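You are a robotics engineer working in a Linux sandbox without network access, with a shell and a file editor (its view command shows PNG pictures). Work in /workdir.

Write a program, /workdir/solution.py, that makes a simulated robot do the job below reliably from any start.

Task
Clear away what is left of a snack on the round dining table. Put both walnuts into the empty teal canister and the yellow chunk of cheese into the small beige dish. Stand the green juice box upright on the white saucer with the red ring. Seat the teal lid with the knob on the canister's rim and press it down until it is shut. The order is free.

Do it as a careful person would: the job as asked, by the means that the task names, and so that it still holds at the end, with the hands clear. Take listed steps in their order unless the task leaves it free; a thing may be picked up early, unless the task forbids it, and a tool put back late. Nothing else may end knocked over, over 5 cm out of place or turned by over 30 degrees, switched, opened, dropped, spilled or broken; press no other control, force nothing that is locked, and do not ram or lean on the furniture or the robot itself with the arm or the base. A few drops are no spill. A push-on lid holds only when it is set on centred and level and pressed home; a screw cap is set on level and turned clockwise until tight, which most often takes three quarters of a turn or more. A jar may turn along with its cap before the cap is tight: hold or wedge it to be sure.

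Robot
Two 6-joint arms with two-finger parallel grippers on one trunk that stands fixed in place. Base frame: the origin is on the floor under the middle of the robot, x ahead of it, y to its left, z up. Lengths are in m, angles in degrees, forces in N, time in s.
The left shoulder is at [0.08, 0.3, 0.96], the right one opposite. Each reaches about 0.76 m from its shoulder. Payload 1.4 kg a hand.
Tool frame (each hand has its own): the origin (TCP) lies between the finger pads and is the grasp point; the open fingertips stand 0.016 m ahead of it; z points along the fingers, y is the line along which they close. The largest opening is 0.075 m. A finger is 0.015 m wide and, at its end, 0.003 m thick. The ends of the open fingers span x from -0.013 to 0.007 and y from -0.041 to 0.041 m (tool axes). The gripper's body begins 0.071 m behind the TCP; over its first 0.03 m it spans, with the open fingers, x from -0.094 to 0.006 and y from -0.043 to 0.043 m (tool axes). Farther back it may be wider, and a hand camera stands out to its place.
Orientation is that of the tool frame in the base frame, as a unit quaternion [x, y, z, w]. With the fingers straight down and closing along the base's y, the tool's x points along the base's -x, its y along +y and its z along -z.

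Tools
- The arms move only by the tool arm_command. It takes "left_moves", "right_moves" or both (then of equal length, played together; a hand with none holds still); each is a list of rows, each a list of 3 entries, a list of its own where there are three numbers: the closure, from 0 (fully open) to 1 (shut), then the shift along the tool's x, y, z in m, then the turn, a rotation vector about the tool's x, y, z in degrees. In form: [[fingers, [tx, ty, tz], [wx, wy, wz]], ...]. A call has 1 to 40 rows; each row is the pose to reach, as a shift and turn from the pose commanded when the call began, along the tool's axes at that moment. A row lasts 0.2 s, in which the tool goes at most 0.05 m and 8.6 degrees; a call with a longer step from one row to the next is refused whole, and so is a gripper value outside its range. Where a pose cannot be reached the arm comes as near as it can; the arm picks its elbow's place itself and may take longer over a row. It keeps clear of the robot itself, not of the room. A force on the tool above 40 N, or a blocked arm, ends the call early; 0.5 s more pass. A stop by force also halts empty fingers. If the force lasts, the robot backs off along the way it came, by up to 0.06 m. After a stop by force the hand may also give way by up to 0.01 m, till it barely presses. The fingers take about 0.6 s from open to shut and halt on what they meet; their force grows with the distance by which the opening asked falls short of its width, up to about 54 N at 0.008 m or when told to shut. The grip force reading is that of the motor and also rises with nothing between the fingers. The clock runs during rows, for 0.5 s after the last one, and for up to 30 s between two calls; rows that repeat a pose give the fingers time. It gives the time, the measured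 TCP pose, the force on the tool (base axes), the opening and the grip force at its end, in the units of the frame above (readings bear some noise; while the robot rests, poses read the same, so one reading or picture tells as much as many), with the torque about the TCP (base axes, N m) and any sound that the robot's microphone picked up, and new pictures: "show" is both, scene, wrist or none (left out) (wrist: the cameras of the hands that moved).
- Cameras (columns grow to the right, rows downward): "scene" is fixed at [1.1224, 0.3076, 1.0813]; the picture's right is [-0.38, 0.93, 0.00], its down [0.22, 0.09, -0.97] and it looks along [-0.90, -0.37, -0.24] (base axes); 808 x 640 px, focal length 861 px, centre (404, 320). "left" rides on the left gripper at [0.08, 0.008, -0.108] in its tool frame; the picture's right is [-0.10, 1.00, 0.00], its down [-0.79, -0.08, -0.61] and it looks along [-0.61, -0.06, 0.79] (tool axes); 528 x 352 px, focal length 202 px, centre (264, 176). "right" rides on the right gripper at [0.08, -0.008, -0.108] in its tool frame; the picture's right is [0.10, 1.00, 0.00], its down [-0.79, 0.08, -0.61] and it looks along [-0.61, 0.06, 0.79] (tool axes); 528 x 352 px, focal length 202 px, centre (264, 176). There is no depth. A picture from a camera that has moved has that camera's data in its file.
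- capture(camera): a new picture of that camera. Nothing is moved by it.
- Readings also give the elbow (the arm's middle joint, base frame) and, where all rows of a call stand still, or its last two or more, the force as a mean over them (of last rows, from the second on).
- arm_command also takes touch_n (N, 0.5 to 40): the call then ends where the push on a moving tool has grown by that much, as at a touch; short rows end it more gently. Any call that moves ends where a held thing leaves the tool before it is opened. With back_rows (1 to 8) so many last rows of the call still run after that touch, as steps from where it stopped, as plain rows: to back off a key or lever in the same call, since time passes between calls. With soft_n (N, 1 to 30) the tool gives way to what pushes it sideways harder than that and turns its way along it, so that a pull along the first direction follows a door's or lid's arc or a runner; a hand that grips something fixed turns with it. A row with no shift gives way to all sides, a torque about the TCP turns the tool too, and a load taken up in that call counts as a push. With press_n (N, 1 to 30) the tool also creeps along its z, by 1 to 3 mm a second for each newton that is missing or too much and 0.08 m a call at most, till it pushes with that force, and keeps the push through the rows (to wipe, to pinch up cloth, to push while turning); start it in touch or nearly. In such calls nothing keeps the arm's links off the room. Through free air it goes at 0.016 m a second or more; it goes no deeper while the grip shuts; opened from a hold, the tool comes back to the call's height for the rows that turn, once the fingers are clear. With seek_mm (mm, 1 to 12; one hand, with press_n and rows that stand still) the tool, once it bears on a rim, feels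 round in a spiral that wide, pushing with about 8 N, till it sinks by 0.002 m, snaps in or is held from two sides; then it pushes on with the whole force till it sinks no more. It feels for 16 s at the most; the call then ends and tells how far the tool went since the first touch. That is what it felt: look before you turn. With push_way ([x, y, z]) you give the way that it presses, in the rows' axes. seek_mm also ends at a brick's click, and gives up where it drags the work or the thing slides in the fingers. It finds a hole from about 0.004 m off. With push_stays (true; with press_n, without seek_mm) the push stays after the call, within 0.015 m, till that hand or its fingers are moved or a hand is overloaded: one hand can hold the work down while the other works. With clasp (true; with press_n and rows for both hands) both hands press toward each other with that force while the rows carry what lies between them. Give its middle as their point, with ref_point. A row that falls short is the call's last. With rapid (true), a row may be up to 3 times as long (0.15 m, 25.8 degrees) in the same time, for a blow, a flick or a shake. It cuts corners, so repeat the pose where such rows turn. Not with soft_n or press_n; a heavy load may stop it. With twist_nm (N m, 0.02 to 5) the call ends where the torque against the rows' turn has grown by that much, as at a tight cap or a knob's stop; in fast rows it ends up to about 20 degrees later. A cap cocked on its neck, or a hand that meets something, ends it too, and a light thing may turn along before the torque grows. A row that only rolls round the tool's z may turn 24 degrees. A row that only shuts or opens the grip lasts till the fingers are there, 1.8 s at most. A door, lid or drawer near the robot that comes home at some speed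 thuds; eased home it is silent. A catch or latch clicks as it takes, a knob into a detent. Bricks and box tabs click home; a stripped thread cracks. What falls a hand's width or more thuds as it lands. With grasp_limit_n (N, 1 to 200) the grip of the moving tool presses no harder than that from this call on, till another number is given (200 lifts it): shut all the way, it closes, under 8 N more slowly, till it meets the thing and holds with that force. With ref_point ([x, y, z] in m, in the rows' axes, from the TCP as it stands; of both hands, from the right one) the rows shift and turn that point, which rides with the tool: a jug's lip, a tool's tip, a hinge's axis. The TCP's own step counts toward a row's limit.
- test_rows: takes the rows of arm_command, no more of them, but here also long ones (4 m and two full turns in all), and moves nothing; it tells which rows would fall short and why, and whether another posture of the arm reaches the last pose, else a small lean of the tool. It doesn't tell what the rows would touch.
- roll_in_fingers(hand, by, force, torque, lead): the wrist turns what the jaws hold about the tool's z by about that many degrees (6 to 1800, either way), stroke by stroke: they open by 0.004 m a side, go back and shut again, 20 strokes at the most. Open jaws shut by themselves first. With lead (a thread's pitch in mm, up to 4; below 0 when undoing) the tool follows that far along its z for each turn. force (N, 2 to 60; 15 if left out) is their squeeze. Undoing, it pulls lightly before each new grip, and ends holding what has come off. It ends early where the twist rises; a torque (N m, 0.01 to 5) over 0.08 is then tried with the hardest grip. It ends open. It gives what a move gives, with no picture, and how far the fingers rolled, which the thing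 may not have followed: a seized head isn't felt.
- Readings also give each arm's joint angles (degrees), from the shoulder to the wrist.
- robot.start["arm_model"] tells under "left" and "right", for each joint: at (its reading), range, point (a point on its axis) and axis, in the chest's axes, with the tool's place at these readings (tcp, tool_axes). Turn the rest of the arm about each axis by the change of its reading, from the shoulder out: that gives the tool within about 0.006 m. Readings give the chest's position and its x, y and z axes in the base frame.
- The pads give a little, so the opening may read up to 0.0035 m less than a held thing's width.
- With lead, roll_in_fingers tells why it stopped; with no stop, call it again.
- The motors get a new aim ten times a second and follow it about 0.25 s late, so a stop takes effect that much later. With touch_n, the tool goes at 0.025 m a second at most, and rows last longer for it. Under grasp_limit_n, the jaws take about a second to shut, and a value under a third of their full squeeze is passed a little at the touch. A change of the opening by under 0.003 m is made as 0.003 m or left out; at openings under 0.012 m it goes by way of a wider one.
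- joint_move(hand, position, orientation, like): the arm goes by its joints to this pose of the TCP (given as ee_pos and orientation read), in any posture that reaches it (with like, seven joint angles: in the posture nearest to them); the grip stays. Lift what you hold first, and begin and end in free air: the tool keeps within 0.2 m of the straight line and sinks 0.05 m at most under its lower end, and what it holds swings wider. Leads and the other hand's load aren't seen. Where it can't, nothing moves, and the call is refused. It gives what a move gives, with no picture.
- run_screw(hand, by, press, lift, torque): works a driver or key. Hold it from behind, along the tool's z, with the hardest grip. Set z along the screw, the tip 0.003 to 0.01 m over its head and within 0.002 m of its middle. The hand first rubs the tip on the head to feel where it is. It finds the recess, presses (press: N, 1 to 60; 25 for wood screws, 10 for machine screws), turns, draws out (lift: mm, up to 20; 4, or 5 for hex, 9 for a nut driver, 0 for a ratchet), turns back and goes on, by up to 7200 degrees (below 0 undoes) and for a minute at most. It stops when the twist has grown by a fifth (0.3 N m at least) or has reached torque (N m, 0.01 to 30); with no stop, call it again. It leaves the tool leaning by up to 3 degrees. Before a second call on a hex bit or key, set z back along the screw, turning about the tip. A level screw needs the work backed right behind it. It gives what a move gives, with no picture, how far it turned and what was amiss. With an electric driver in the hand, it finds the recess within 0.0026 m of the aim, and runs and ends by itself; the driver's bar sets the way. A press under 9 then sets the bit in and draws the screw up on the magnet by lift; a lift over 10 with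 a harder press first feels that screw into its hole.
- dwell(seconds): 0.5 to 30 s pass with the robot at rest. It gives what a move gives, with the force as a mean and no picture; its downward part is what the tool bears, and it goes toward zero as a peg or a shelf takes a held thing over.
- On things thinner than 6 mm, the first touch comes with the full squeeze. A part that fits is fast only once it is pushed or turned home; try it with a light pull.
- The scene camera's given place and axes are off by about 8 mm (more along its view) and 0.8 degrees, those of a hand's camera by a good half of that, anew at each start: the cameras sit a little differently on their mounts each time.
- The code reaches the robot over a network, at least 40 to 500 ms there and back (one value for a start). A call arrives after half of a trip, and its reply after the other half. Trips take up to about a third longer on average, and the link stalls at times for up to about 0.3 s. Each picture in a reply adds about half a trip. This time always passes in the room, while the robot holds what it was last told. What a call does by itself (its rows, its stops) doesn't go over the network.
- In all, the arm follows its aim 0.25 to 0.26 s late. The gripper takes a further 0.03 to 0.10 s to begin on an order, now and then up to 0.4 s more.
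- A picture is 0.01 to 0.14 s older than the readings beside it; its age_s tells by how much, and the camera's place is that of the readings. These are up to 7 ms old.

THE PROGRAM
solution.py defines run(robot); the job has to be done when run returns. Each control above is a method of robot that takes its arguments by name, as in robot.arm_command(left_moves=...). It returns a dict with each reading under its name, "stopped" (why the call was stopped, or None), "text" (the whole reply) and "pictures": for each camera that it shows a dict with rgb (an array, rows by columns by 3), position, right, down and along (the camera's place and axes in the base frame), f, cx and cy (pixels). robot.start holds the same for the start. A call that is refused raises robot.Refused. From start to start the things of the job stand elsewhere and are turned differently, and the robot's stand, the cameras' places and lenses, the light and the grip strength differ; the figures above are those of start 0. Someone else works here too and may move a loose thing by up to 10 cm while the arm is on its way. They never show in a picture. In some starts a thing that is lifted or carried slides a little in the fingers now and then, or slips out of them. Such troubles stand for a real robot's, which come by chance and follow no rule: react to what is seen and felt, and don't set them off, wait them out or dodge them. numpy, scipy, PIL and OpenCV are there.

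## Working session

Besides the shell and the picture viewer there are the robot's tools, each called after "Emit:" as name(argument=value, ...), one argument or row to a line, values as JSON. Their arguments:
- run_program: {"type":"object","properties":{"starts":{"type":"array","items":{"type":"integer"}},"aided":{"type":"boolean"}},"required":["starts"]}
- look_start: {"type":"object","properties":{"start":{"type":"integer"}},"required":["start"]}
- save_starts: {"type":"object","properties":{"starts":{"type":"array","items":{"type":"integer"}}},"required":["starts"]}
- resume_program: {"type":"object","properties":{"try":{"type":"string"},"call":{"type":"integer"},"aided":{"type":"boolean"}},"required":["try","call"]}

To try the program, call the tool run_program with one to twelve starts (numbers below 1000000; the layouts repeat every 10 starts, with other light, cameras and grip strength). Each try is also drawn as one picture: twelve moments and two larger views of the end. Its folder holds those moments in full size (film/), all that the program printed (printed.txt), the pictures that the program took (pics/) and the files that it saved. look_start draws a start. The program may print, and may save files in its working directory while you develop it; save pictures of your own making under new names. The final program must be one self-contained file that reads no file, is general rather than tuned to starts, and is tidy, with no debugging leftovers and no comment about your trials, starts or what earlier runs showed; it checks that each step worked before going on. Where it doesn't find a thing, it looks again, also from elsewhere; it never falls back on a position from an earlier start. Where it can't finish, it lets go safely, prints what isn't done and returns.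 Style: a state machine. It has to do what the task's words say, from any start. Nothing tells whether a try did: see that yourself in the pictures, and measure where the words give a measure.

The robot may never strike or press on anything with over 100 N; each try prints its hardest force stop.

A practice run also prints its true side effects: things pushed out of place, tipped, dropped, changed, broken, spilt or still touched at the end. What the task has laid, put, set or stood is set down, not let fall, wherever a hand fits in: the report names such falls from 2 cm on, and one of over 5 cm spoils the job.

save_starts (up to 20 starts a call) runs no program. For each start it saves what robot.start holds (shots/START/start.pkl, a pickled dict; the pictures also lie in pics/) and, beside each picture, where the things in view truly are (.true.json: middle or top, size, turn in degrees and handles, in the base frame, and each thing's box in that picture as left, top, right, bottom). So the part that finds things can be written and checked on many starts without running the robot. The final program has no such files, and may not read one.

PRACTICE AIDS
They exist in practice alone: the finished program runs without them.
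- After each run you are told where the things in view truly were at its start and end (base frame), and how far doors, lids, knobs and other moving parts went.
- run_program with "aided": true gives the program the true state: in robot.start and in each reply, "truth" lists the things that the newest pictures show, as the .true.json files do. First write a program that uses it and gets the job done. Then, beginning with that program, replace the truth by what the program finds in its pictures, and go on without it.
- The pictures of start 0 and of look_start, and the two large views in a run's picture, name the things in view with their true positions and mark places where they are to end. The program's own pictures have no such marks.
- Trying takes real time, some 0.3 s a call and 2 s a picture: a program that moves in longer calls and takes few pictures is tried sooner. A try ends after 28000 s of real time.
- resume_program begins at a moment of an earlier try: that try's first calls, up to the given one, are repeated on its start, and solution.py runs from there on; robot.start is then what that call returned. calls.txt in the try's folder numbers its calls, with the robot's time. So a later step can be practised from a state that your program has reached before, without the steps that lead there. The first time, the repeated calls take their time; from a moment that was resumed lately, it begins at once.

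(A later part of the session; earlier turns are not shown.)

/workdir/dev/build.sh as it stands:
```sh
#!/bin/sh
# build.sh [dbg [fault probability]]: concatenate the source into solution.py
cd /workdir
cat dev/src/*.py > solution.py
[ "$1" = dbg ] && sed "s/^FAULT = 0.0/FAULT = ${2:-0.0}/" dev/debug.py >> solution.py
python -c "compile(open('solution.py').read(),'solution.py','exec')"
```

View /tmp/lidgrips.png

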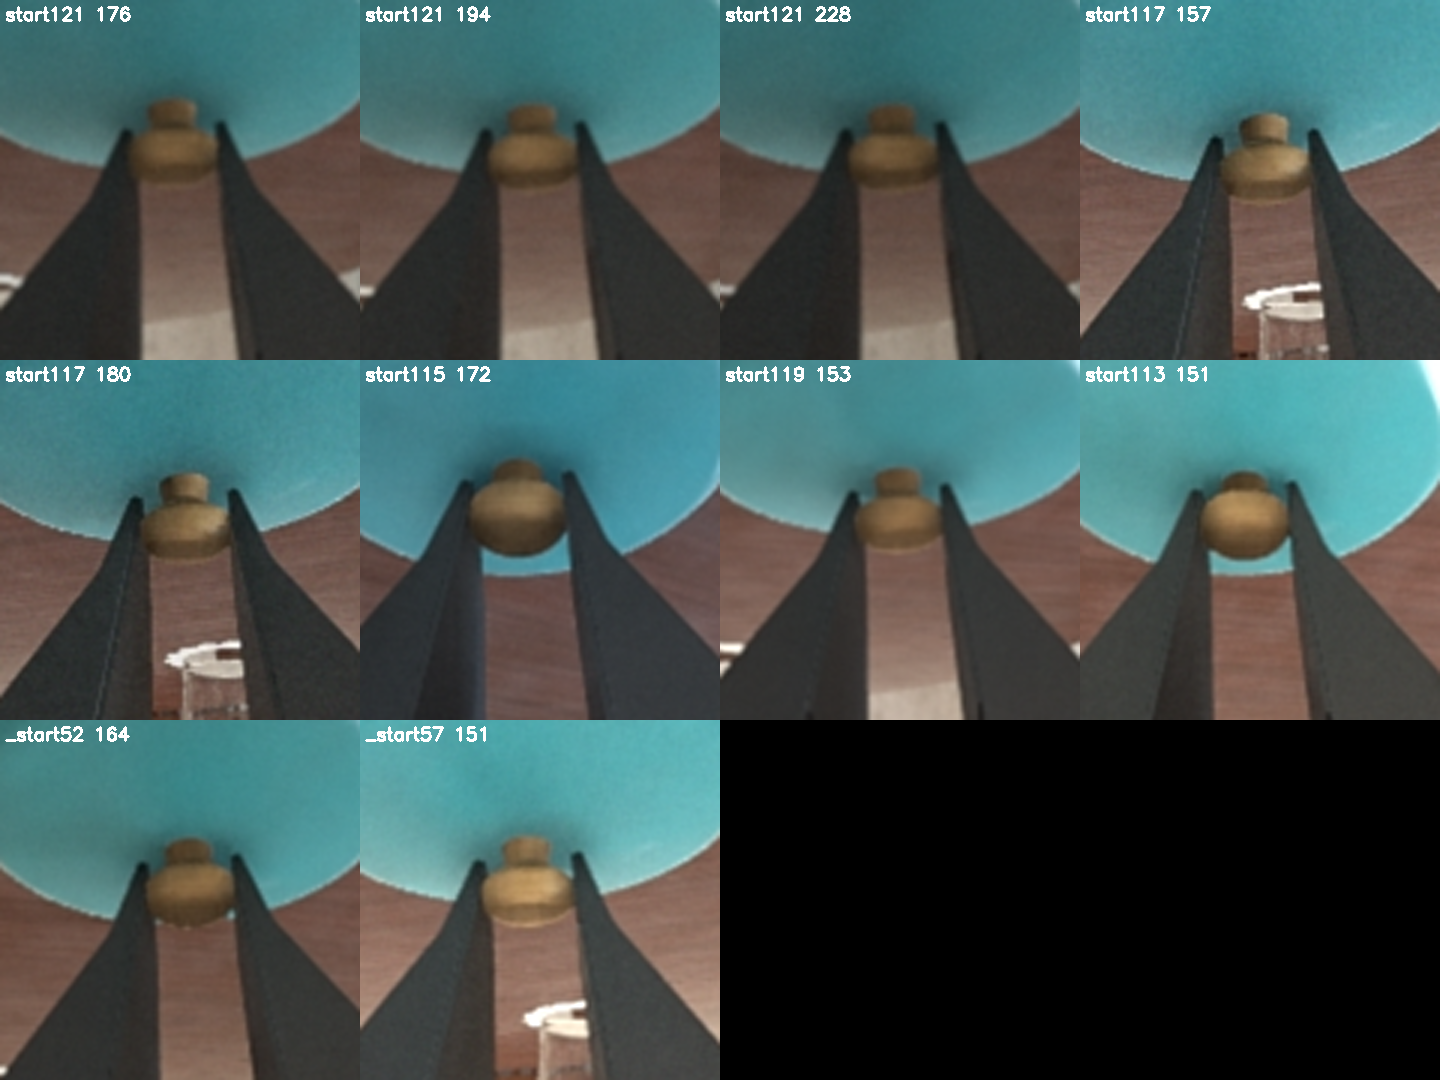

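```bash
cd /workdir; sh dev/build.sh dbg 0.5; cat dev/src/40_world.py
```

```text
# ------------------------------------------------------------- world model

ESTABLISHED = 3     # pictures after which a body counts as really there


@dataclass(eq=False)
class Shot:
    """What is kept of a picture: the arm's reading and the edges of each body seen."""
    arm: object
    angles: np.ndarray
    loads: np.ndarray
    gap: float
    lens: Camera
    wobble: np.ndarray = field(default_factory=lambda: np.zeros(6))
    sightings: dict = field(default_factory=dict)

    def tool(self):
        return nudged(self.arm.chain.true_forward(self.angles, self.loads)[0], self.wobble)

    def view(self, picture):
        view = View(picture, self.camera()[0].pose)
        view.hide_hand(self.tool(), self.gap)
        return view

    def camera(self):
        """The camera, and how its pose changes with the arm's errors and with the wobble."""
        chain = self.arm.chain
        tool, pivots, axes = chain.true_forward(self.angles, self.loads)
        tool = nudged(tool, self.wobble)
        pose = tool @ nudged(self.arm.mount, chain.errors[MOUNT])

        def about(centre):
            return np.block([[EYE, cross(EYE, pose[:3, 3] - centre).T], [np.zeros((3, 3)), EYE]])

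        joints = np.c_[cross(axes, pose[:3, 3] - pivots), axes].T
        slopes = np.hstack([about(pivots[0]), joints, joints * (self.angles - chain.home), joints * self.loads,
                            np.kron(np.eye(2), tool[:3, :3]), about(tool[:3, 3])])
        return Camera(pose, self.lens.focal, self.lens.centre), slopes


class World:
    """Where the things are and how the arms err, adjusted together over all pictures."""

    def __init__(self, arms):
        self.arms = arms
        self.shots = []
        self.table = None
        self.things = []
        self.stock = {kind: 2 if kind in (WALNUT, DOILY) else 1 for kind in (*KINDS, DOILY)}     # how many should be in sight
        self.covariances = {}

    def all(self, kind):
        """The bodies of a kind, the best supported first."""
        return sorted((body for body in self.things if body.kind is kind), key=lambda body: -body.support)

    def best(self, kind):
        return self.all(kind)[:self.stock[kind]]

    def one(self, kind):
        return next(iter(self.best(kind)), None)

    def missing(self):
        return [kind for kind in KINDS if len(self.all(kind)) < self.stock[kind]]

    def bearers(self, thing):
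        """The saucer or dish that a thing is on or in, if any."""
        return [body for body in self.things if body.kind.floor and body is not thing
                and flat_distance(body.pose, thing.pose) < 0.8 * body.kind.radius]

    def forget(self, body):
        self.things = [other for other in self.things if other is not body]

    def begin(self, photographs):
        """Go through the first pictures twice: to learn the arms' errors, then to find the things."""
        self.covariances = {arm: np.linalg.inv(arm.error_information()) for arm in self.arms}
        self.find_table([shot.view(picture) for shot, picture in photographs])
        for shot, picture in photographs:
            self.observe(shot, shot.view(picture), kinds=(CANISTER, LID, SAUCER, DISH))
        for shot, picture in photographs:
            self.shots.remove(shot)
            self.observe(shot, shot.view(picture), kinds=self.stock)
        self.things = [body for kind in self.stock for body in self.best(kind) if kind is not DOILY or body.support > 1]

    def find_table(self, views):
        """Place the table's disc where it covers the most wood and the least of anything else."""
        pixels = lattice((8, 8), np.array(views[0].hand.shape[::-1]) - 8, 16)
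        spots, votes = [], []
        for view in views:
            spots.append(view.on_plane(pixels, TABLE_Z)[:, :2])
            votes.append((view.sample(view.masks["wood"], pixels[None])[0] - 0.35)
                         * view.is_open(pixels[None], BEHIND_ALL)[0])
        spots, votes = np.vstack(spots), np.concatenate(votes)
        middle = max(lattice((0.5, -0.5), (1.1, 0.5), 0.0125),
                     key=lambda centre: votes[np.linalg.norm(spots - centre, axis=1) < TABLE_RADIUS].sum())
        self.table = standing(TABLE, on_table(*middle), 0.03)

    def aim(self, view, covariance):
        """Turn an uncertain camera until the known things fall on their colours."""
        probes = []
        for body in self.things:
            shape = body.kind.parts[0].points
            inner = shape.mean(axis=0) + 0.7 * (shape - shape.mean(axis=0))[::max(1, len(shape) // 16)]
            probes.append((transform(body.pose, inner), body.kind.fill, 1.0))
        for extra, worth in ((-0.015, 3.0), (0.015, -3.0)):
            probes.append((transform(self.table.pose, lathe([(TABLE_RADIUS + extra, 0)], 90)), "wood", worth))
        expected, generator = view.pose, np.random.default_rng(0)

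        def agreement(step):
            view.pose = nudged(expected, step)
            return sum(worth * view.sample(view.masks[colour], view.project(points)[0][None]).mean()
                       for points, colour, worth in probes)

        best = np.zeros(6)
        for scale in (1.0, 0.5, 0.25, 0.12):
            steps = best + scale * generator.multivariate_normal(np.zeros(6), covariance, 200)
            best = max([best, *steps], key=agreement)
        return nudged(expected, best)

    def observe(self, shot, view, focus=None, kinds=KINDS):
        """Take in a picture; return the things that it shows. The focus is the thing being worked on."""
        camera, slopes = shot.camera()
        covariance = (slopes[:, :-6] @ self.covariances[shot.arm] @ slopes[:, :-6].T
                      + slopes[:, -6:] @ np.diag(4 * WOBBLE_SPREAD ** 2) @ slopes[:, -6:].T)
        view.pose = camera.pose
        blur = view.focal * np.sqrt(np.diag(covariance)[3:].max())
        if blur > 3:
            view.pose = self.aim(view, covariance)
        view.arrange(self.things)
        known = [self.table] + [body for body in self.things if view.own_colours(body)[1] > 0.5]
        trials = [Body(body.kind, body.pose, np.minimum(body.spread, [0.002] * 3 + [0.1] * 3)) for body in known]
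        view.align(trials, 11 if blur > 1.5 else 4, covariance)
        seen = {body: trial for body, trial in zip(known, trials) if body is self.table or view.confirms(trial)}
        if focus in self.things and focus not in seen:
            self.refit(focus, view, seen)
        self.review(view, seen)
        for kind in kinds:
            if sum(body.kind is kind and body.support >= ESTABLISHED for body in seen) < self.stock[kind]:
                self.search(kind, view, seen)
        view.arrange(self.things)
        if blur > 3:
            view.align(list(seen.values()), 7, covariance)
        shot.sightings = {body: view.match(trial, 2) for body, trial in seen.items()}
        self.shots.append(shot)
        self.adjust(view.focal * 0.01 if blur > 3 else 1.0)
        view.pose = shot.camera()[0].pose
        return [body for body in seen if body is not self.table]

    def refit(self, old, view, seen):
        """Follow a body that is still near its place, even where only a part of it shows."""
        view.arrange([body for body in self.things if body is not old])
        climbed = shifted(view.climb(old.kind, old.pose[:2, 3])[1], UP * (old.pose[2, 3] - TABLE_Z))
        body = max((view.fit_standing(old.kind, pose) for pose in (old.pose, climbed)), key=view.agreement)
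        if view.confirms(body) and view.agreement(body) > max(view.agreement(old), 0) + 12:
            self.relocate(old, body.pose)
            seen[old] = standing(old.kind, body.pose, 0.01)
        view.arrange(self.things)

    def review(self, view, seen):
        """Count the picture for or against each body, and drop those that are not there."""
        for body in self.things:
            if body in seen:
                body.support = min(body.support + view.reveals(seen[body]), 3 * ESTABLISHED)
            elif view.refutes(body):
                body.support = 0
            elif body.support < ESTABLISHED and view.own_colours(body)[0] > 0.85:
                body.support -= 1
        self.things = [body for body in self.things if body.support > 0]

    def search(self, kind, view, seen):
        """Find things of a kind afresh; add the new ones, and move known ones that fit much better there."""
        others = [body for body in self.things if body.kind is not kind or body in seen and body.support >= ESTABLISHED]
        view.arrange(others)
        free = ~view.hand
        for body in others:
            free &= ~(view.silhouette(body, 2) & (view.masks[body.kind.fill] > 0 if body.kind.floor else True))
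        for pose in view.candidates(kind, self.table, free)[:4]:
            floors = [bearer.kind.floor for bearer in self.bearers(Body(kind, pose, None))] if kind.grip else []
            body = view.fit_standing(kind, shifted(pose, UP * max(floors, default=0.0)))
            if not view.reveals(body) or self.is_impossible(body, seen):
                continue
            old = next((old for old in self.all(kind) if flat_distance(old.pose, body.pose) < 1.5 * kind.radius), None)
            if old is None:
                self.things.append(body)
            elif view.agreement(body) > 1.3 * max(view.agreement(seen.get(old, old)), 0) + 6:
                self.relocate(old, body.pose)
            else:
                continue
            seen[old or body] = standing(kind, body.pose, 0.01)

    def relocate(self, body, pose):
        """Give a body a new pose; earlier pictures keep a copy at the old one."""
        former = replace(body)
        for shot in self.shots:
            if body in shot.sightings:
                shot.sightings[former] = shot.sightings.pop(body)
        body.pose = body.anchor = pose

    def is_impossible(self, body, seen):
        """Whether a body would be off the table, inside one in the picture, or far from where its like are."""
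        others = [other for other in seen if other.kind not in (TABLE, body.kind)
                  and not (other.kind.floor and body.kind.grip or other.kind.grip and body.kind.floor)]
        sure = [other for other in self.all(body.kind) if other.support >= ESTABLISHED]
        return (flat_distance(body.pose, self.table.pose) > TABLE_RADIUS - 0.5 * body.kind.radius
                or any(flat_distance(body.pose, other.pose) < 0.7 * (body.kind.radius + other.kind.radius)
                       for other in others)
                or len(sure) >= self.stock[body.kind]
                and all(other in seen or flat_distance(body.pose, other.pose) > 0.14 for other in sure))

    def adjust(self, slack):
        """Least squares for the arms' errors, each shot's wobble and all bodies' poses."""
        bodies = list(dict.fromkeys(body for shot in self.shots for body in shot.sightings))
        columns, size = {}, 0
        for owner in [*self.arms, *self.shots, *bodies]:
            width = len(ERROR_SPREAD) if owner in self.arms else 6
            columns[owner], size = np.arange(size, size + width), size + width
        for width in (4 * slack, 2 * slack, slack, 0.0, 0.0):
            normal, gradient = np.zeros((size, size)), np.zeros(size)
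            priors = [(arm, arm.error_information(), arm.chain.errors) for arm in self.arms]
            priors += [(shot, np.diag(WOBBLE_SPREAD ** -2), shot.wobble) for shot in self.shots]
            priors += [(body, body.information(), step_between(body.anchor, body.pose)) for body in bodies]
            for owner, information, offset in priors:
                normal[np.ix_(columns[owner], columns[owner])] = information
                gradient[columns[owner]] = information @ offset
            for shot in self.shots:
                camera, slopes = shot.camera()
                for body, edges in shot.sightings.items():
                    error, weight, by_camera, by_body = edges.errors(camera, body.pose, width)
                    accumulate(normal, gradient, np.r_[columns[shot.arm], columns[shot], columns[body]],
                               np.c_[by_camera @ slopes, by_body], error, weight)
            step = -np.linalg.solve(normal, gradient)
            for arm in self.arms:
                arm.chain.errors += step[columns[arm]]
            for shot in self.shots:
                shot.wobble += step[columns[shot]]
            for body in bodies:
                body.pose = nudged(body.pose, step[columns[body]])
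        # With the table held, the covariance tells how well a picture can be foreseen.
        normal[columns[self.table], columns[self.table]] += 1e6
        covariance = np.linalg.inv(normal)
        self.covariances = {arm: covariance[np.ix_(columns[arm], columns[arm])] for arm in self.arms}
```

Emit:
run_program(
  starts=[60,61,62,63,64,65,66,67],
  aided=true,
)

```text
start 60: the program ran to its end; ended at 450 s after 235 calls; force stops 0; side effects: none; picture: runs/027_start60/film.png
truly, at the start (base frame, m): walnut middle [0.424, 0.069, 0.755], turned 145.0 degrees; canister middle [0.477, 0.161, 0.807], turned 44.0 degrees; walnut middle [0.631, -0.086, 0.754], turned -94.0 degrees; cheese chunk middle [0.496, -0.252, 0.76], turned -5.0 degrees; nut dish middle [0.426, -0.303, 0.755], turned -101.0 degrees; juice box middle [0.389, -0.199, 0.799], turned 165.0 degrees; saucer middle [0.367, -0.039, 0.749], turned 59.0 degrees; lid middle [0.389, -0.199, 0.856], turned 165.0 degrees; lid middle [0.593, 0.246, 0.762], turned -45.0 degrees; starched lace doily middle [0.688, -0.245, 0.741], turned -53.0 degrees; crystal paperweight middle [0.701, -0.235, 0.782], turned -52.0 degrees
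truly, at the end (base frame, m): canister middle [0.477, 0.161, 0.807], turned 44.0 degrees; cheese chunk middle [0.427, -0.302, 0.77], turned 0.0 degrees; nut dish middle [0.426, -0.303, 0.755], turned -101.0 degrees; juice box middle [0.366, -0.042, 0.803], turned -134.0 degrees; saucer middle [0.367, -0.039, 0.749], turned 59.0 degrees; lid middle [0.477, 0.161, 0.883], turned -30.0 degrees
FAULT saucer [ -0.4 -31.8] | FAULT cheese [40.2 41.3] | The cheese does not show where it was | FAULT dish [-43.1 -13.6] | FAULT canister [-21.1  14.4]

start 61: the program ran to its end; ended at 396 s after 225 calls; force stops 0; side effects: none; picture: runs/027_start61/film.png
truly, at the start (base frame, m): walnut middle [0.377, 0.122, 0.755], turned 51.0 degrees; canister middle [0.57, 0.154, 0.807], turned 51.0 degrees; walnut middle [0.598, 0.028, 0.754], turned -54.0 degrees; cheese chunk middle [0.469, -0.381, 0.76], turned -115.0 degrees; nut dish middle [0.416, -0.302, 0.755], turned -92.0 degrees; juice box middle [0.411, -0.149, 0.799], turned -50.0 degrees; saucer middle [0.475, -0.02, 0.749], turned 115.0 degrees; lid middle [0.411, -0.149, 0.856], turned -50.0 degrees; lid middle [0.628, 0.281, 0.762], turned -45.0 degrees; starched lace doily middle [0.723, -0.21, 0.741], turned -53.0 degrees; crystal paperweight middle [0.736, -0.2, 0.782], turned -52.0 degrees
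truly, at the end (base frame, m): canister middle [0.57, 0.154, 0.807], turned 51.0 degrees; cheese chunk middle [0.417, -0.302, 0.77], turned -90.0 degrees; nut dish middle [0.416, -0.302, 0.755], turned -92.0 degrees; juice box middle [0.469, -0.016, 0.803], turned -31.0 degrees; saucer middle [0.475, -0.02, 0.749], turned 115.0 degrees
FAULT canister [-36.8  -1.9] | FAULT saucer [ 63.5 -29.8] | The saucer does not show where it was | FAULT walnut [71.4  4. ] | The walnut does not show where it was | FAULT canister [-34.2  14.6] | FAULT dish [72.7 -3.7] | The dish does not show where it was | FAULT canister [-47.    2.7] | The canister does not show where it was

start 62: the program ran to its end; ended at 468 s after 220 calls; force stops 0; side effects: none; picture: runs/027_start62/film.png
truly, at the start (base frame, m): walnut middle [0.409, 0.106, 0.755], turned -151.0 degrees; canister middle [0.521, 0.045, 0.807], turned -39.0 degrees; walnut middle [0.528, -0.155, 0.754], turned -101.0 degrees; cheese chunk middle [0.554, -0.289, 0.76], turned 132.0 degrees; nut dish middle [0.422, -0.387, 0.755], turned 6.0 degrees; juice box middle [0.398, -0.209, 0.799], turned 35.0 degrees; saucer middle [0.424, -0.074, 0.749], turned -43.0 degrees; lid middle [0.398, -0.209, 0.856], turned 35.0 degrees; lid middle [0.628, 0.211, 0.762], turned -45.0 degrees; starched lace doily middle [0.723, -0.281, 0.741], turned -53.0 degrees; crystal paperweight middle [0.736, -0.271, 0.782], turned -52.0 degrees
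truly, at the end (base frame, m): canister middle [0.521, 0.045, 0.807], turned -39.0 degrees; cheese chunk middle [0.422, -0.387, 0.77], turned 165.0 degrees; nut dish middle [0.422, -0.387, 0.755], turned 6.0 degrees; juice box middle [0.421, -0.077, 0.803], turned 46.0 degrees; saucer middle [0.424, -0.074, 0.749], turned -43.0 degrees
FAULT juice box [ 27.2 -66.1] | The juice box does not show where it was | FAULT saucer [-27.5   6.9] | FAULT cheese [-7.6 20.8] | FAULT dish [ 37.1 -39.1] | FAULT walnut [ 47.3 -30.5] | The walnut does not show where it was | FAULT walnut [89.1 40.9] | The walnut does not show where it was | FAULT lid [-32.7 -42.7] | FAULT canister [24.   2.3]

start 63: the program ran to its end; ended at 378 s after 210 calls; force stops 0; side effects: none; picture: runs/027_start63/film.png
truly, at the start (base frame, m): walnut middle [0.353, 0.151, 0.755], turned -111.0 degrees; canister middle [0.459, 0.216, 0.807], turned -136.0 degrees; walnut middle [0.642, 0.027, 0.754], turned 70.0 degrees; cheese chunk middle [0.415, -0.351, 0.76], turned 77.0 degrees; nut dish middle [0.333, -0.146, 0.755], turned -136.0 degrees; juice box middle [0.426, -0.206, 0.799], turned -119.0 degrees; saucer middle [0.396, 0.042, 0.749], turned -45.0 degrees; lid middle [0.426, -0.206, 0.856], turned -119.0 degrees; lid middle [0.593, 0.317, 0.762], turned -45.0 degrees; starched lace doily middle [0.688, -0.175, 0.741], turned -53.0 degrees; crystal paperweight middle [0.701, -0.165, 0.782], turned -52.0 degrees
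truly, at the end (base frame, m): canister middle [0.459, 0.216, 0.807], turned -136.0 degrees; cheese chunk middle [0.333, -0.146, 0.77], turned 30.0 degrees; nut dish middle [0.333, -0.146, 0.755], turned -136.0 degrees; juice box middle [0.392, 0.04, 0.803], turned -135.0 degrees; saucer middle [0.396, 0.042, 0.749], turned -45.0 degrees; lid middle [0.459, 0.216, 0.883], turned -45.0 degrees
FAULT canister [ 44.1 -60.3] | FAULT saucer [ 33.3 -88.9] | The saucer does not show where it was | FAULT dish [ -1.8 -25.6] | FAULT canister [ 16.1 -13.5] | FAULT lid [ -1.8 -46.6]

start 64: the program ran to its end; ended at 389 s after 220 calls; force stops 0; side effects: none; picture: runs/027_start64/film.png
truly, at the start (base frame, m): walnut middle [0.378, 0.105, 0.755], turned -43.0 degrees; canister middle [0.46, 0.171, 0.807], turned -50.0 degrees; walnut middle [0.576, -0.111, 0.754], turned -108.0 degrees; cheese chunk middle [0.524, -0.214, 0.76], turned -63.0 degrees; nut dish middle [0.359, -0.259, 0.755], turned 29.0 degrees; juice box middle [0.489, -0.146, 0.799], turned 145.0 degrees; saucer middle [0.402, -0.05, 0.749], turned 146.0 degrees; lid middle [0.489, -0.146, 0.856], turned 145.0 degrees; lid middle [0.593, 0.246, 0.762], turned -45.0 degrees; starched lace doily middle [0.688, -0.245, 0.741], turned -53.0 degrees; crystal paperweight middle [0.701, -0.235, 0.782], turned -52.0 degrees
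truly, at the end (base frame, m): canister middle [0.459, 0.171, 0.807], turned -50.0 degrees; cheese chunk middle [0.359, -0.259, 0.77], turned 15.0 degrees; nut dish middle [0.359, -0.259, 0.755], turned 29.0 degrees; juice box middle [0.4, -0.052, 0.803], turned -149.0 degrees; saucer middle [0.402, -0.05, 0.749], turned 146.0 degrees; lid middle [0.459, 0.171, 0.883], turned -45.0 degrees
FAULT saucer [-17.4 -58. ] | FAULT cheese [ 13.4 -52.6] | The cheese does not show where it was | FAULT dish [28.  24.8] | FAULT canister [ 28.5 -56.8] | FAULT walnut [ 16.3 -19.6] | FAULT lid [ 29.5 -67.2] | The lid does not show where it was | FAULT canister [-25.2 -17.5]

start 65: the program ran to its end; ended at 404 s after 212 calls; force stops 0; side effects: none; picture: runs/027_start65/film.png
truly, at the start (base frame, m): walnut middle [0.454, 0.225, 0.755], turned 0.0 degrees; canister middle [0.519, 0.116, 0.807], turned -131.0 degrees; walnut middle [0.558, -0.078, 0.754], turned -7.0 degrees; cheese chunk middle [0.393, -0.245, 0.76], turned 130.0 degrees; nut dish middle [0.405, -0.387, 0.755], turned -129.0 degrees; juice box middle [0.488, -0.246, 0.799], turned -27.0 degrees; saucer middle [0.414, -0.051, 0.749], turned 123.0 degrees; lid middle [0.488, -0.246, 0.856], turned -27.0 degrees; lid middle [0.593, 0.246, 0.762], turned -45.0 degrees; starched lace doily middle [0.688, -0.245, 0.741], turned -53.0 degrees; crystal paperweight middle [0.701, -0.235, 0.782], turned -52.0 degrees
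truly, at the end (base frame, m): canister middle [0.519, 0.116, 0.807], turned -131.0 degrees; cheese chunk middle [0.405, -0.387, 0.77], turned 165.0 degrees; nut dish middle [0.405, -0.387, 0.755], turned -129.0 degrees; juice box middle [0.406, -0.056, 0.803], turned 31.0 degrees; saucer middle [0.414, -0.051, 0.749], turned 123.0 degrees
FAULT canister [ 31.8 -15.4] | FAULT juice box [ 85.2 -36.8] | The juice box does not show where it was | FAULT dish [45.7 44.9] | FAULT walnut [23.  -5.2] | FAULT lid [ 18.  -23.8]

start 66: the program ran to its end; ended at 419 s after 219 calls; force stops 0; side effects: none; picture: runs/027_start66/film.png
truly, at the start (base frame, m): walnut middle [0.332, 0.154, 0.755], turned -128.0 degrees; canister middle [0.403, 0.216, 0.807], turned 137.0 degrees; walnut middle [0.542, -0.086, 0.754], turned 161.0 degrees; cheese chunk middle [0.39, -0.296, 0.76], turned 49.0 degrees; nut dish middle [0.438, -0.198, 0.755], turned 145.0 degrees; juice box middle [0.317, -0.109, 0.799], turned 149.0 degrees; saucer middle [0.363, 0.022, 0.749], turned -134.0 degrees; lid middle [0.317, -0.109, 0.856], turned 149.0 degrees; lid middle [0.557, 0.281, 0.762], turned -45.0 degrees; starched lace doily middle [0.652, -0.21, 0.741], turned -53.0 degrees; crystal paperweight middle [0.665, -0.2, 0.782], turned -52.0 degrees; round dining table middle [0.729, -0.088, 0.37], turned -35.0 degrees
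truly, at the end (base frame, m): canister middle [0.403, 0.217, 0.807], turned 137.0 degrees; cheese chunk middle [0.439, -0.198, 0.77], turned 15.0 degrees; nut dish middle [0.438, -0.198, 0.755], turned 145.0 degrees; juice box middle [0.361, 0.024, 0.803], turned 135.0 degrees; saucer middle [0.363, 0.022, 0.749], turned -134.0 degrees; lid middle [0.403, 0.217, 0.883], turned -29.0 degrees
FAULT saucer [97.3 -1.6] | The saucer does not show where it was | FAULT cheese [84.1  6.5] | The cheese does not show where it was | FAULT dish [-19.9  81.4] | The dish does not show where it was | FAULT walnut [-24.5   4.7] | FAULT walnut [-11.8 -17.3] | FAULT canister [ 52.4 -27.6] | The canister does not show where it was

start 67: the program ran to its end; ended at 381 s after 220 calls; force stops 0; side effects: none; picture: runs/027_start67/film.png
truly, at the start (base frame, m): walnut middle [0.397, 0.103, 0.755], turned 112.0 degrees; canister middle [0.478, 0.181, 0.807], turned -52.0 degrees; walnut middle [0.52, 0.02, 0.754], turned 55.0 degrees; cheese chunk middle [0.491, -0.413, 0.76], turned -143.0 degrees; nut dish middle [0.353, -0.248, 0.755], turned -178.0 degrees; juice box middle [0.455, -0.298, 0.799], turned -79.0 degrees; saucer middle [0.368, -0.036, 0.749], turned 59.0 degrees; lid middle [0.455, -0.298, 0.856], turned -79.0 degrees; lid middle [0.593, 0.246, 0.762], turned -45.0 degrees; starched lace doily middle [0.688, -0.245, 0.741], turned -53.0 degrees; crystal paperweight middle [0.701, -0.235, 0.782], turned -52.0 degrees
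truly, at the end (base frame, m): canister middle [0.478, 0.181, 0.807], turned -52.0 degrees; cheese chunk middle [0.352, -0.248, 0.77], turned -165.0 degrees; nut dish middle [0.353, -0.248, 0.755], turned -178.0 degrees; juice box middle [0.365, -0.04, 0.803], turned -46.0 degrees; saucer middle [0.368, -0.036, 0.749], turned 59.0 degrees; lid middle [0.478, 0.181, 0.883], turned -15.0 degrees
FAULT walnut [ 59.6 -35.3] | The walnut does not show where it was | FAULT canister [ 60.1 -78.3] | The canister does not show where it was | FAULT lid [ 21.5 -97.3] | The lid does not show where it was
```

```bash
cd /workdir; for s in 60 61 62 63 64 65 66 67; do echo "$s snaps: $(grep -c snap runs/027_start$s/dbg.txt) $(grep -c 'Not done' runs/027_start$s/dbg.txt)"; done; cat dev/montage.py; ls runs/027_start61/film; tail -3 runs/027_start61/printed.txt
```

```text
60 snaps: 1 0
61 snaps: 1 0
62 snaps: 1 0
63 snaps: 1 0
64 snaps: 1 0
65 snaps: 1 0
66 snaps: 1 0
67 snaps: 1 0
import sys, cv2, numpy as np
def montage(ims, cols, scale=1.0):
    ims=[cv2.resize(i,None,fx=scale,fy=scale,interpolation=cv2.INTER_AREA if scale<1 else cv2.INTER_CUBIC) if scale!=1 else i for i in ims]
    h=max(i.shape[0] for i in ims); w=max(i.shape[1] for i in ims)
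    rows=(len(ims)+cols-1)//cols
    out=np.zeros((rows*h,cols*w,3),np.uint8)
    for k,i in enumerate(ims):
        r,c=divmod(k,cols); out[r*h:r*h+i.shape[0],c*w:c*w+i.shape[1]]=i
    return out
if __name__=='__main__':
    out=sys.argv[1]; cols=int(sys.argv[2]); sc=float(sys.argv[3])
    ims=[]
    for f in sys.argv[4:]:
        im=cv2.imread(f); cv2.putText(im,'/'.join(f.split('/')[-3:]),(4,14),0,0.45,(0,255,255),1); ims.append(im)
    cv2.imwrite(out,montage(ims,cols,sc))
00_0s.png
01_17s.png
02_34s.png
03_83s.png
04_103s.png
05_131s.png
06_166s.png
07_200s.png
08_245s.png
09_291s.png
10_343s.png
11_396s.png
FAULT canister [-36.8  -1.9] | FAULT saucer [ 63.5 -29.8] | The saucer does not show where it was | FAULT walnut [71.4  4. ] | The walnut does not show where it was | FAULT canister [-34.2  14.6] | FAULT dish [72.7 -3.7] | The dish does not show where it was | FAULT canister [-47.    2.7] | The canister does not show where it was
```

```bash
cd /workdir; cat dev/src/20_vision.py
```

```text
# ------------------------------------------------------------------ vision

FARTHEST = 0.86     # things beyond this x are out of the arms' way
BEHIND_ALL = 9.0


def colour_masks(rgb):
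    """Masks of the colours of the things, white-balanced on the gripper's grey body."""
    smooth = cv2.GaussianBlur(rgb, (0, 0), 0.8)
    rows, columns = smooth.shape[:2]
    body = smooth[int(0.84 * rows):int(0.94 * rows), int(0.38 * columns):int(0.62 * columns)]
    level = np.log((smooth + 3) / (np.median(body.reshape(-1, 3), axis=0) + 3))
    light = level[..., 1]
    red, blue = level[..., 0] - light, level[..., 2] - light
    glaring = smooth[..., :2].min(axis=2) > 228
    masks = {
        "teal": (red < -0.22) & (blue > 0.4 * red) & (light > -0.25),
        "steel": (red < 0.12) & (blue > -0.15) & (light < 0.15) & ((light < -0.25) | (red > -0.22)),
        "green": (red < -0.15) & (blue <= 0.4 * red) & (blue < -0.15) & ~glaring,
        "yellow": (blue < np.where(glaring, -0.16, -0.3)) & (red > -0.2) & (red < -0.36 * blue) & (light > 0.3),
        "nut": (red > 0.1) & (red >= -0.36 * blue) & np.where(light > 0.35, (blue < -0.16) & (red < -1.3 * blue),
                                                              (blue < -0.26) & (red < -blue)),
        "pale": (light > 0.5) & (np.abs(red) < 0.16) & (blue > -0.3),
        "wood": (red > 0.17) & (red >= -1.3 * blue) & (light < 0.6),
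        "grey": (np.abs(red) < 0.14) & (np.abs(blue) < 0.16) & (light < 0.5),
    }
    masks["yellow"] &= ~masks["green"]
    masks["beige"] = masks["pale"] | (np.abs(red) < 0.14) & (blue > -0.36) & (blue < -0.06) & (light > -0.2)
    masks["tin"] = masks["teal"] | masks["steel"] | (light < 0) & ~masks["wood"] & ~masks["green"]
    masks["label"] = masks["pale"] | masks["grey"]
    masks["carton"] = filled_hulls(masks["green"])
    masks["print"] = masks["carton"] | masks["label"]
    return {name: mask.astype(np.float32) for name, mask in masks.items()}, red


def filled_hulls(mask):
    """The mask with each of its patches grown to its convex hull, print and labels included."""
    joined = cv2.morphologyEx(mask.astype(np.uint8), cv2.MORPH_CLOSE, np.ones((7, 7), np.uint8))
    filled = np.zeros_like(joined)
    for contour in cv2.findContours(joined, cv2.RETR_EXTERNAL, cv2.CHAIN_APPROX_SIMPLE)[0]:
        cv2.fillConvexPoly(filled, cv2.convexHull(contour), 1)
    return filled > 0


class Camera:
    def __init__(self, pose, focal, centre):
        self.pose, self.focal, self.centre = pose, focal, centre

    def project(self, points):
        """Pixels and depths of points."""
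        local = (points - self.pose[:3, 3]) @ self.pose[:3, :3]
        return self.focal * local[:, :2] / np.maximum(local[:, 2:], 1e-3) + self.centre, local[:, 2]

    def on_plane(self, pixels, height):
        """Where the pixels' rays meet a level plane; far away where they miss it."""
        rays = np.c_[(pixels - self.centre) / self.focal, np.ones(len(pixels))] @ self.pose[:3, :3].T
        return self.pose[:3, 3] + rays * ((height - self.pose[2, 3]) / np.minimum(rays[:, 2], -1e-3))[:, None]

    def outline(self, points, most=60):
        """Points on the outline of a convex shape, with their pixels and outward normals."""
        pixels, depth = self.project(points)
        ahead = np.flatnonzero(depth > 0.02)
        if len(ahead) < 3:
            return np.zeros((0, 3)), np.zeros((0, 2)), np.zeros((0, 2))
        first = ahead[cv2.convexHull(pixels[ahead].astype(np.float32), returnPoints=False).ravel()]
        second = np.roll(first, -1)
        sides = pixels[second] - pixels[first]
        lengths = np.linalg.norm(sides, axis=1) + 1e-9
        near = np.abs(pixels[first] + sides / 2 - self.centre).max(axis=1) < 2 * self.centre[0]
        ends = np.r_[0, np.cumsum(lengths * near)]
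        marks = np.arange(0, ends[-1] - 0.01, max(2.5, ends[-1] / most))
        side = np.searchsorted(ends, marks, "right") - 1
        a, b = first[side], second[side]
        share = (marks - ends[side]) / lengths[side]
        share = (share * depth[a] / (share * depth[a] + (1 - share) * depth[b]))[:, None]
        spots = points[a] * (1 - share) + points[b] * share
        return spots, self.project(spots)[0], np.c_[sides[side, 1], -sides[side, 0]] / lengths[side, None]


@dataclass
class Edges:
    """Edge pixels matched to points of a body's outline, which are given in its own frame."""
    points: np.ndarray
    pixels: np.ndarray
    normals: np.ndarray
    roughness: np.ndarray

    @staticmethod
    def joined(pieces):
        return Edges(*(np.concatenate(columns) for columns in zip(*pieces)))

    def errors(self, camera, pose, slack=0.0):
        """Errors in pixels, their robust weights, and their slopes for steps of camera and body."""
        points = transform(pose, self.points)
        pixels, depth = camera.project(points)
        error = ((pixels - self.pixels) * self.normals).sum(axis=1)
        outward = ((pixels - camera.centre) * self.normals).sum(axis=1)
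        slope = np.c_[camera.focal * self.normals, -outward] / depth[:, None] @ camera.pose[:3, :3].T
        spread = 0.5 ** 2 + (camera.focal * self.roughness / depth) ** 2 + slack ** 2
        weight = 1 / spread / (1 + error ** 2 / (2 * spread)) ** 2
        return (error, weight, -np.c_[slope, cross(points - camera.pose[:3, 3], slope)],
                np.c_[slope, cross(points - pose[:3, 3], slope)])


@dataclass(eq=False)
class Body:
    """A thing at one place: its best pose, and what is known of that without pictures."""
    kind: Kind
    pose: np.ndarray
    spread: np.ndarray      # standard deviations of a step from the anchor
    axes: np.ndarray = field(default_factory=EYE.copy)
    anchor: np.ndarray = None
    support: int = 1        # pictures that showed it, less those that should have and did not

    def __post_init__(self):
        self.anchor = self.pose.copy()

    def information(self):
        axes = np.kron(np.eye(2), self.axes)
        return axes @ np.diag(self.spread ** -2.0) @ axes.T


def standing(kind, pose, spread=0.05):
    """A body that stands level at a known height."""
    return Body(kind, pose, np.array([spread, spread, 1e-5, 1e-5, 1e-5, 1.0 if kind.period else 1e-5]))


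class View(Camera):
    """A picture from a hand's camera."""

    def __init__(self, picture, pose):
        super().__init__(pose, picture["f"], np.array([picture["cx"], picture["cy"]]) - 0.5)
        self.rgb = picture["rgb"].astype(np.float32)
        self.masks, self.redness = colour_masks(self.rgb)
        self.brightness = cv2.GaussianBlur(np.log(self.rgb.mean(axis=2) + 10), (0, 0), 0.9)
        self.hand = np.zeros(self.redness.shape, bool)      # pixels of the hand and its load
        self.front = np.full(self.redness.shape, BEHIND_ALL, np.float32)    # rank of the nearest known thing

    @staticmethod
    def sample(image, pixels, method=cv2.INTER_LINEAR):
        """Values of an image at pixels in an array of rows; zero outside the picture."""
        pixels = pixels.astype(np.float32)
        return cv2.remap(image, pixels[..., 0], pixels[..., 1], method)

    def rank(self, kind, pose):
        """A thing's place in the order from near to far; what bears others lies behind them."""
        if kind is TABLE:
            return BEHIND_ALL
        return 1 + flat_distance(self.pose, pose) - (pose[2, 3] - TABLE_Z) + (kind.radius if kind.floor else 0.0)

    def is_open(self, pixels, rank):
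        """Which pixels are in the picture and not covered by anything nearer."""
        return self.sample(self.front, pixels, cv2.INTER_NEAREST) > rank - 0.02

    def area(self, points, margin=0):
        """Mask of the pixels that a convex shape covers."""
        mask = np.zeros(self.hand.shape, np.uint8)
        pixels, depth = self.project(points)
        if (depth > 0.01).sum() > 2:
            hull = cv2.convexHull(np.round(pixels[depth > 0.01]).astype(np.int32))
            cv2.fillConvexPoly(mask, hull, 1)
            if margin:
                cv2.polylines(mask, [hull], True, 1, 2 * margin)
        return mask > 0

    def silhouette(self, body, margin):
        return np.any([self.area(transform(body.pose, part.points), margin) for part in body.kind.parts], axis=0)

    def hide_hand(self, tool, gap):
        for sign in (1, -1):
            finger = finger_points(gap, sign)
            finger = finger[finger[:, 0] > np.interp(finger[:, 2], [-0.07, -0.02, 0.016], [-0.03, -0.04, -0.01])]
            for piece in (finger[finger[:, 2] > -0.02], finger[finger[:, 2] < -0.01]):
                self.hand |= self.area(transform(tool, piece), 2)
        self.hand |= self.area(transform(tool, lattice((-0.094, -0.05, -0.12), (0.01, 0.05, -0.053), 0.2)), 2)
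        self.arrange([])

    def hide_load(self, body):
        self.hand |= self.silhouette(body, 3)
        self.arrange([])

    def arrange(self, bodies):
        """Note which of these bodies is in front at each pixel."""
        self.front = np.where(self.hand, 0.0, BEHIND_ALL).astype(np.float32)
        for body in bodies:
            area = self.silhouette(body, 1)
            self.front[area] = np.minimum(self.front[area], self.rank(body.kind, body.pose))

    def find_edges(self, pixels, normals, colour, reach, rank):
        """Where the colour ends along each normal, and whether it clearly does."""
        steps = np.arange(-reach - 3, reach + 3.1, 0.5)
        lines = pixels[:, None] + steps[None, :, None] * normals[:, None]
        inside = self.sample(self.masks[colour], lines)
        middles = np.arange(6, len(steps) - 6)
        kernel = np.r_[[0.2] * 4, 0.3, 0.1, 0, -0.1, -0.3, [-0.2] * 4]
        drop = np.lib.stride_tricks.sliding_window_view(inside, 13, axis=1) @ kernel
        best = np.argmax(drop - 0.15 * np.abs(steps[middles]) / reach, axis=1)
        rows = np.arange(len(pixels))
        window = lines[rows[:, None], middles[best, None] + np.arange(-6, 7)]
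        rgb = self.sample(self.rgb, window)
        inner, outer = rgb[:, 1:4].mean(axis=1), rgb[:, -4:-1].mean(axis=1)
        fall = -np.diff(np.einsum("nkc,nc->nk", rgb, inner - outer), axis=1)
        fall = np.maximum(fall - 0.4 * fall.max(axis=1, keepdims=True), 0)
        offset = fall @ (np.arange(12) - 5.5) / 2 / (fall.sum(axis=1) + 1e-9)
        crisp = np.linalg.norm(inner - outer, axis=1) > 0.08 * np.linalg.norm(inner + outer, axis=1)
        clear = (drop[rows, best] > 0.75) & crisp & self.is_open(window, rank).all(axis=1)
        return pixels + (steps[middles[best]] + offset)[:, None] * normals, clear

    def outlines(self, body):
        """Each part that faces the camera, with its outline."""
        for part in body.kind.parts:
            points = transform(body.pose, part.points)
            sight = self.pose[:3, 3] - points.mean(axis=0)
            if part.facing is None or sight @ body.pose[:3, :3] @ part.facing > 0.15 * np.linalg.norm(sight):
                spots, pixels, normals = self.outline(points, {TABLE: 150, CANISTER: 90}.get(body.kind, 60))
                if len(spots):
                    yield part, spots, pixels, normals

    def match(self, body, reach):
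        pieces = [(np.zeros((0, 3)), np.zeros((0, 2)), np.zeros((0, 2)), np.zeros(0))]
        for part, spots, pixels, normals in self.outlines(body):
            found, clear = self.find_edges(pixels, normals, part.colour, reach, self.rank(body.kind, body.pose))
            pieces.append((transform(inverse(body.pose), spots[clear]), (found - part.halo * normals)[clear],
                           normals[clear], np.full(clear.sum(), part.roughness)))
        return Edges.joined(pieces)

    def align(self, bodies, reach, camera_covariance=None, match=None):
        """Move the bodies, and the camera if it is uncertain, until the outlines lie on edges."""
        match = match or self.match
        expected = self.pose.copy()
        camera_information = np.eye(6) * 1e12 if camera_covariance is None else np.linalg.inv(camera_covariance)
        reaches = [r for r in (24, 16, 11, 7, 4) if r <= reach] + [3, 2]
        for width in reaches:
            edges = [match(body, width) for body in bodies]
            for _ in range(3):
                size = 6 + 6 * len(bodies)
                normal, gradient = np.zeros((size, size)), np.zeros(size)
                normal[:6, :6] = camera_information
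                gradient[:6] = camera_information @ step_between(expected, self.pose)
                for index, (body, edge) in enumerate(zip(bodies, edges)):
                    own = np.arange(6) + 6 + 6 * index
                    error, weight, by_camera, by_body = edge.errors(self, body.pose, (width - 2) / 3)
                    accumulate(normal, gradient, np.r_[:6, own], np.c_[by_camera, by_body], error, weight)
                    normal[np.ix_(own, own)] += body.information()
                    gradient[own] += body.information() @ step_between(body.anchor, body.pose)
                step = -np.linalg.solve(normal, gradient).reshape(-1, 6)
                self.pose = nudged(self.pose, step[0])
                for body, own_step in zip(bodies, step[1:]):
                    body.pose = nudged(body.pose, own_step)
        return normal

    def coverage(self, kind, pose, colour=None):
        """Share of a thing that is in view, and the share of its colour inside and just outside it."""
        _, pixels, normals = self.outline(transform(pose, kind.parts[0].points), 32)
        if len(pixels) < 6:
            return 0.0, 0.0, 0.0
        middle = pixels.mean(axis=0)
        size = np.linalg.norm(pixels - middle, axis=1).mean()
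        rings = np.array([middle + share * (pixels - middle) for share in (0.3, 0.6, 0.85)]
                         + [pixels + max(2.5, share * size) * normals for share in (0.12, 0.3)])
        seen = self.is_open(rings, self.rank(kind, pose))
        hits = self.sample(self.masks[colour or kind.fill], rings) * seen
        return (seen[2].mean(), hits[:3].sum() / (seen[:3].sum() + 2), hits[3:].sum() / (seen[3:].sum() + 2))

    def likeness(self, kind, pose):
        in_view, inside, outside = self.coverage(kind, pose)
        return (inside - outside) * min(1.0, 0.5 + in_view)

    def edge_counts(self, body):
        """How many points of a body's outline lie on an edge, are in view, and stand out in colour."""
        in_view = distinct = 0
        for part, _, pixels, normals in self.outlines(body):
            beside = np.array([pixels - 3 * normals, pixels + 3 * normals])
            seen = self.is_open(beside, self.rank(body.kind, body.pose)).all(axis=0)
            in_view += seen.sum()
            distinct += (seen & (self.sample(self.masks[part.colour], beside)[1] < 0.5)).sum()
        edges = self.match(body, 3)
        error = edges.errors(self, body.pose)[0]
        tolerance = 0.9 + self.focal * edges.roughness / self.project(transform(body.pose, edges.points))[1]
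        return (1 / (1 + (error / tolerance) ** 4)).sum(), in_view, distinct

    def agreement(self, body):
        matched, in_view, _ = self.edge_counts(body)
        return matched - 0.3 * (in_view - matched)

    def own_colours(self, body):
        """Share of a body that is in view, and the share of that which has its colours."""
        return self.coverage(body.kind, body.pose, "print" if body.kind is JUICE else None)[:2]

    def confirms(self, body):
        """Whether what the picture shows of a known body fits it."""
        matched, _, distinct = self.edge_counts(body)
        return matched > max(8, 0.7 * body.kind.clarity * distinct) and self.own_colours(body)[1] > 0.65

    def refutes(self, body):
        """Whether the picture shows something else in a body's place."""
        in_view, inside = self.own_colours(body)
        bare = self.coverage(body.kind, body.pose, "wood")[1]
        return in_view > 0.25 and bare > 0.55 or in_view > 0.6 and inside < 0.1

    def reveals(self, body):
        """Whether the picture by itself is proof of a body: its colour inside, and edges all along it."""
        in_view, inside, outside = self.coverage(body.kind, body.pose)
        if in_view < 0.5 or inside < 0.7 or inside - outside < 0.35:
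            return False
        matched, expected, _ = self.edge_counts(body)
        if matched < body.kind.clarity * expected:
            return False
        if body.kind is LID:
            return self.shows_knob(body.pose)
        if body.kind is SAUCER:
            return self.shows_red_ring(body.pose) or matched > 0.85 * expected
        return body.kind is not DOILY or not self.shows_red_ring(body.pose)

    def shows_knob(self, pose):
        pixels = self.project(transform(pose, LID.parts[1].points[::12]))[0]
        pixels = (pixels + pixels.mean(axis=0))[None] / 2
        return (self.is_open(pixels, self.rank(LID, pose)) * (1 - self.sample(self.masks["teal"], pixels))).mean() > 0.5

    def shows_red_ring(self, pose):
        radius, height = SAUCER_RING
        rings = np.array([self.project(transform(pose, lathe([(radius + extra, height)])))[0]
                          for extra in (-0.015, -0.002, 0, 0.002)])
        seen = self.is_open(rings, self.rank(SAUCER, pose)).all(axis=0)
        red = self.sample(self.redness, rings)
        pale = self.sample(self.masks["pale"], rings)[0] > 0.5
        line = (red[1:].max(axis=0) - red[0] > 0.06) & pale
        return (line & seen).sum() > 0.6 * max(seen.sum(), 10)

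    def pattern(self, points, blur):
        """The picture on rows of points, without its finest grain and without broad light and shade."""
        patch = self.sample(self.brightness, self.project(points)[0].reshape(-1, PRINT_ROWS, 2))
        values = np.tanh(4 * (cv2.GaussianBlur(patch, (0, 0), blur) - cv2.GaussianBlur(patch, (0, 0), 5))).ravel()
        return values / (np.linalg.norm(values) + 1e-9)

    def read_print(self, pose):
        """Points on the side of the juice box that faces the camera, and their pattern at each blur."""
        sight = transform(inverse(pose), self.pose[:3, 3]) - UP * JUICE.height / 2
        points = max(carton_sides(), key=lambda side: side[1] @ sight)[0]
        return points, {blur: self.pattern(transform(pose, points), blur) for blur in (1.5, 0.5)}

    def find_print(self, pose, pivot, points, patterns):
        """Where the held box is by its print, and how well that matches. It may have slid down, or turned about a pivot."""
        spread = np.array([0.005, 0.005, 0.03, 0.06, 0.06, 0.06])

        def moved(step):
            return nudged(make_pose(pivot), step * spread) @ make_pose(-pivot) @ pose

        def mismatch(step, blur):
            return np.r_[self.pattern(transform(moved(step), points), blur) - patterns[blur], 0.05 * step]

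        def slopes(step, blur):
            return np.array([mismatch(step + bit, blur) - mismatch(step - bit, blur) for bit in 0.02 * np.eye(6)]).T / 0.04

        steps = np.pad(lattice((-0.003, -0.003, -0.045), (0.003, 0.003, 0.003), 0.003), ((0, 0), (0, 3))) / spread
        best = min(steps, key=lambda step: np.linalg.norm(mismatch(step, max(patterns))))
        for blur in patterns:
            fit = least_squares(mismatch, best, slopes, args=(blur,))
            best = fit.x
        return moved(best), 1 - fit.cost

    def candidates(self, kind, table, free):
        """Likely poses on the table for a kind of thing among the free pixels, best first."""
        colour = "teal" if kind is CANISTER else kind.fill
        mask = cv2.erode(((self.masks[colour] > 0) & free).astype(np.uint8), np.ones((3, 3), np.uint8))
        count, labels = cv2.connectedComponents(mask)
        shape = kind.parts[0].points
        found = []
        for label in range(1, count):
            pixels = np.argwhere(labels == label)[:, ::-1]
            if len(pixels) < 12:
                continue
            pixels = np.vstack([pixels.mean(axis=0), pixels[np.linspace(0, len(pixels) - 1, 60).astype(int)]])
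            spots = self.on_plane(pixels, TABLE_Z + (shape[:, 2].min() + shape[:, 2].max()) / 2)[:, :2]
            spots = spots[(np.linalg.norm(spots - table.pose[:2, 3], axis=1) < TABLE_RADIUS) & (spots[:, 0] < FARTHEST)]
            spots = spots[np.sort(np.unique(np.round(spots / (0.5 * kind.radius)), axis=0, return_index=True)[1])]
            scores = [self.likeness(kind, on_table(*spot)) for spot in spots]
            if scores and max(scores) > 0.15:
                found.append(self.climb(kind, spots[np.argmax(scores)]))
        return [pose for score, pose in sorted(found, key=lambda entry: -entry[0]) if score > 0.35]

    def climb(self, kind, spot):
        """Pattern search for the place and yaw at which a thing is most like the picture."""
        place = np.r_[spot, 0.0]
        score = self.likeness(kind, on_table(*place))
        for size in (0.4, 0.4, 0.2, 0.2, 0.1, 0.1):
            moves = [kind.radius * size * np.array([x, y, 0]) for x, y in product((-1, 0, 1), repeat=2) if x or y]
            moves += [UP * kind.period * k / 6 for k in range(1, 6) if kind.period]
            scores = [self.likeness(kind, on_table(*place + move)) for move in moves]
            if max(scores) > score:
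                place, score = place + moves[np.argmax(scores)], max(scores)
        return score, on_table(*place)

    def fit_standing(self, kind, pose):
        """The best fit of a standing thing near a pose, trying several yaws."""
        bodies = [standing(kind, pose @ make_pose(np.zeros(3), turn(UP * kind.period * k / 6)))
                  for k in range(6 if kind.period else 1)]
        for body in bodies:
            self.align([body], 7)
        return max(bodies, key=self.agreement)


def accumulate(normal, gradient, columns, slopes, errors, weights):
    """Add weighted errors to the normal equations of a least-squares problem."""
    weighted = slopes * weights[:, None]
    normal[np.ix_(columns, columns)] += weighted.T @ slopes
    gradient[columns] += weighted.T @ errors


def locate_camera(pictures, mount):
    """A camera's pose in the tool frame, with its information, from how it sees the open fingers."""
    view = View(dict(pictures[0], rgb=np.mean([picture["rgb"] for picture in pictures], axis=0)), mount)
    fingers = [(FINGER_OUTLINE + [0, FULL_GAP / 2, 0]) * [1, sign, 1] for sign in (1, -1)]
    spots, ahead, signs = [], [], []
    for sign, finger in zip((1, -1), fingers):
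        for a, b in zip(finger, finger[1:]):
            for share in np.linspace(0, 1, 2 + int(np.linalg.norm(b - a) / 0.003))[1:-1]:
                spots.append(a + share * (b - a))
                ahead.append(b)
                signs.append(sign)
    spots, ahead, signs = np.array(spots), np.array(ahead), np.array(signs)

    def outline():
        pixels = view.project(spots)[0]
        along = view.project(ahead)[0] - pixels
        along *= (signs / np.linalg.norm(along, axis=1))[:, None]
        return pixels, np.c_[-along[:, 1], along[:, 0]]

    def contrast(shift):
        view.pose = shifted(mount, shift)
        pixels, normals = outline()
        grey = view.sample(view.masks["grey"], np.array([pixels + k * normals for k in (-6, -3, 3, 6)]))
        return grey[:2].sum() - grey[2:].sum()

    def match(_, reach):
        pixels, normals = outline()
        found, clear = view.find_edges(pixels, normals, "grey", reach, 1.0)
        return Edges(spots[clear], found[clear], normals[clear], np.zeros(clear.sum()))

    view.pose = shifted(mount, max(lattice((-0.016,) * 3, (0.016,) * 3, 0.002), key=contrast))
    hand = Body(None, np.eye(4), np.full(6, 1e-6))
    normal = view.align([hand], 7, np.diag([0.006] * 3 + [0.007] * 3) ** 2, match)
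    return view.pose, normal[:6, :6]
```

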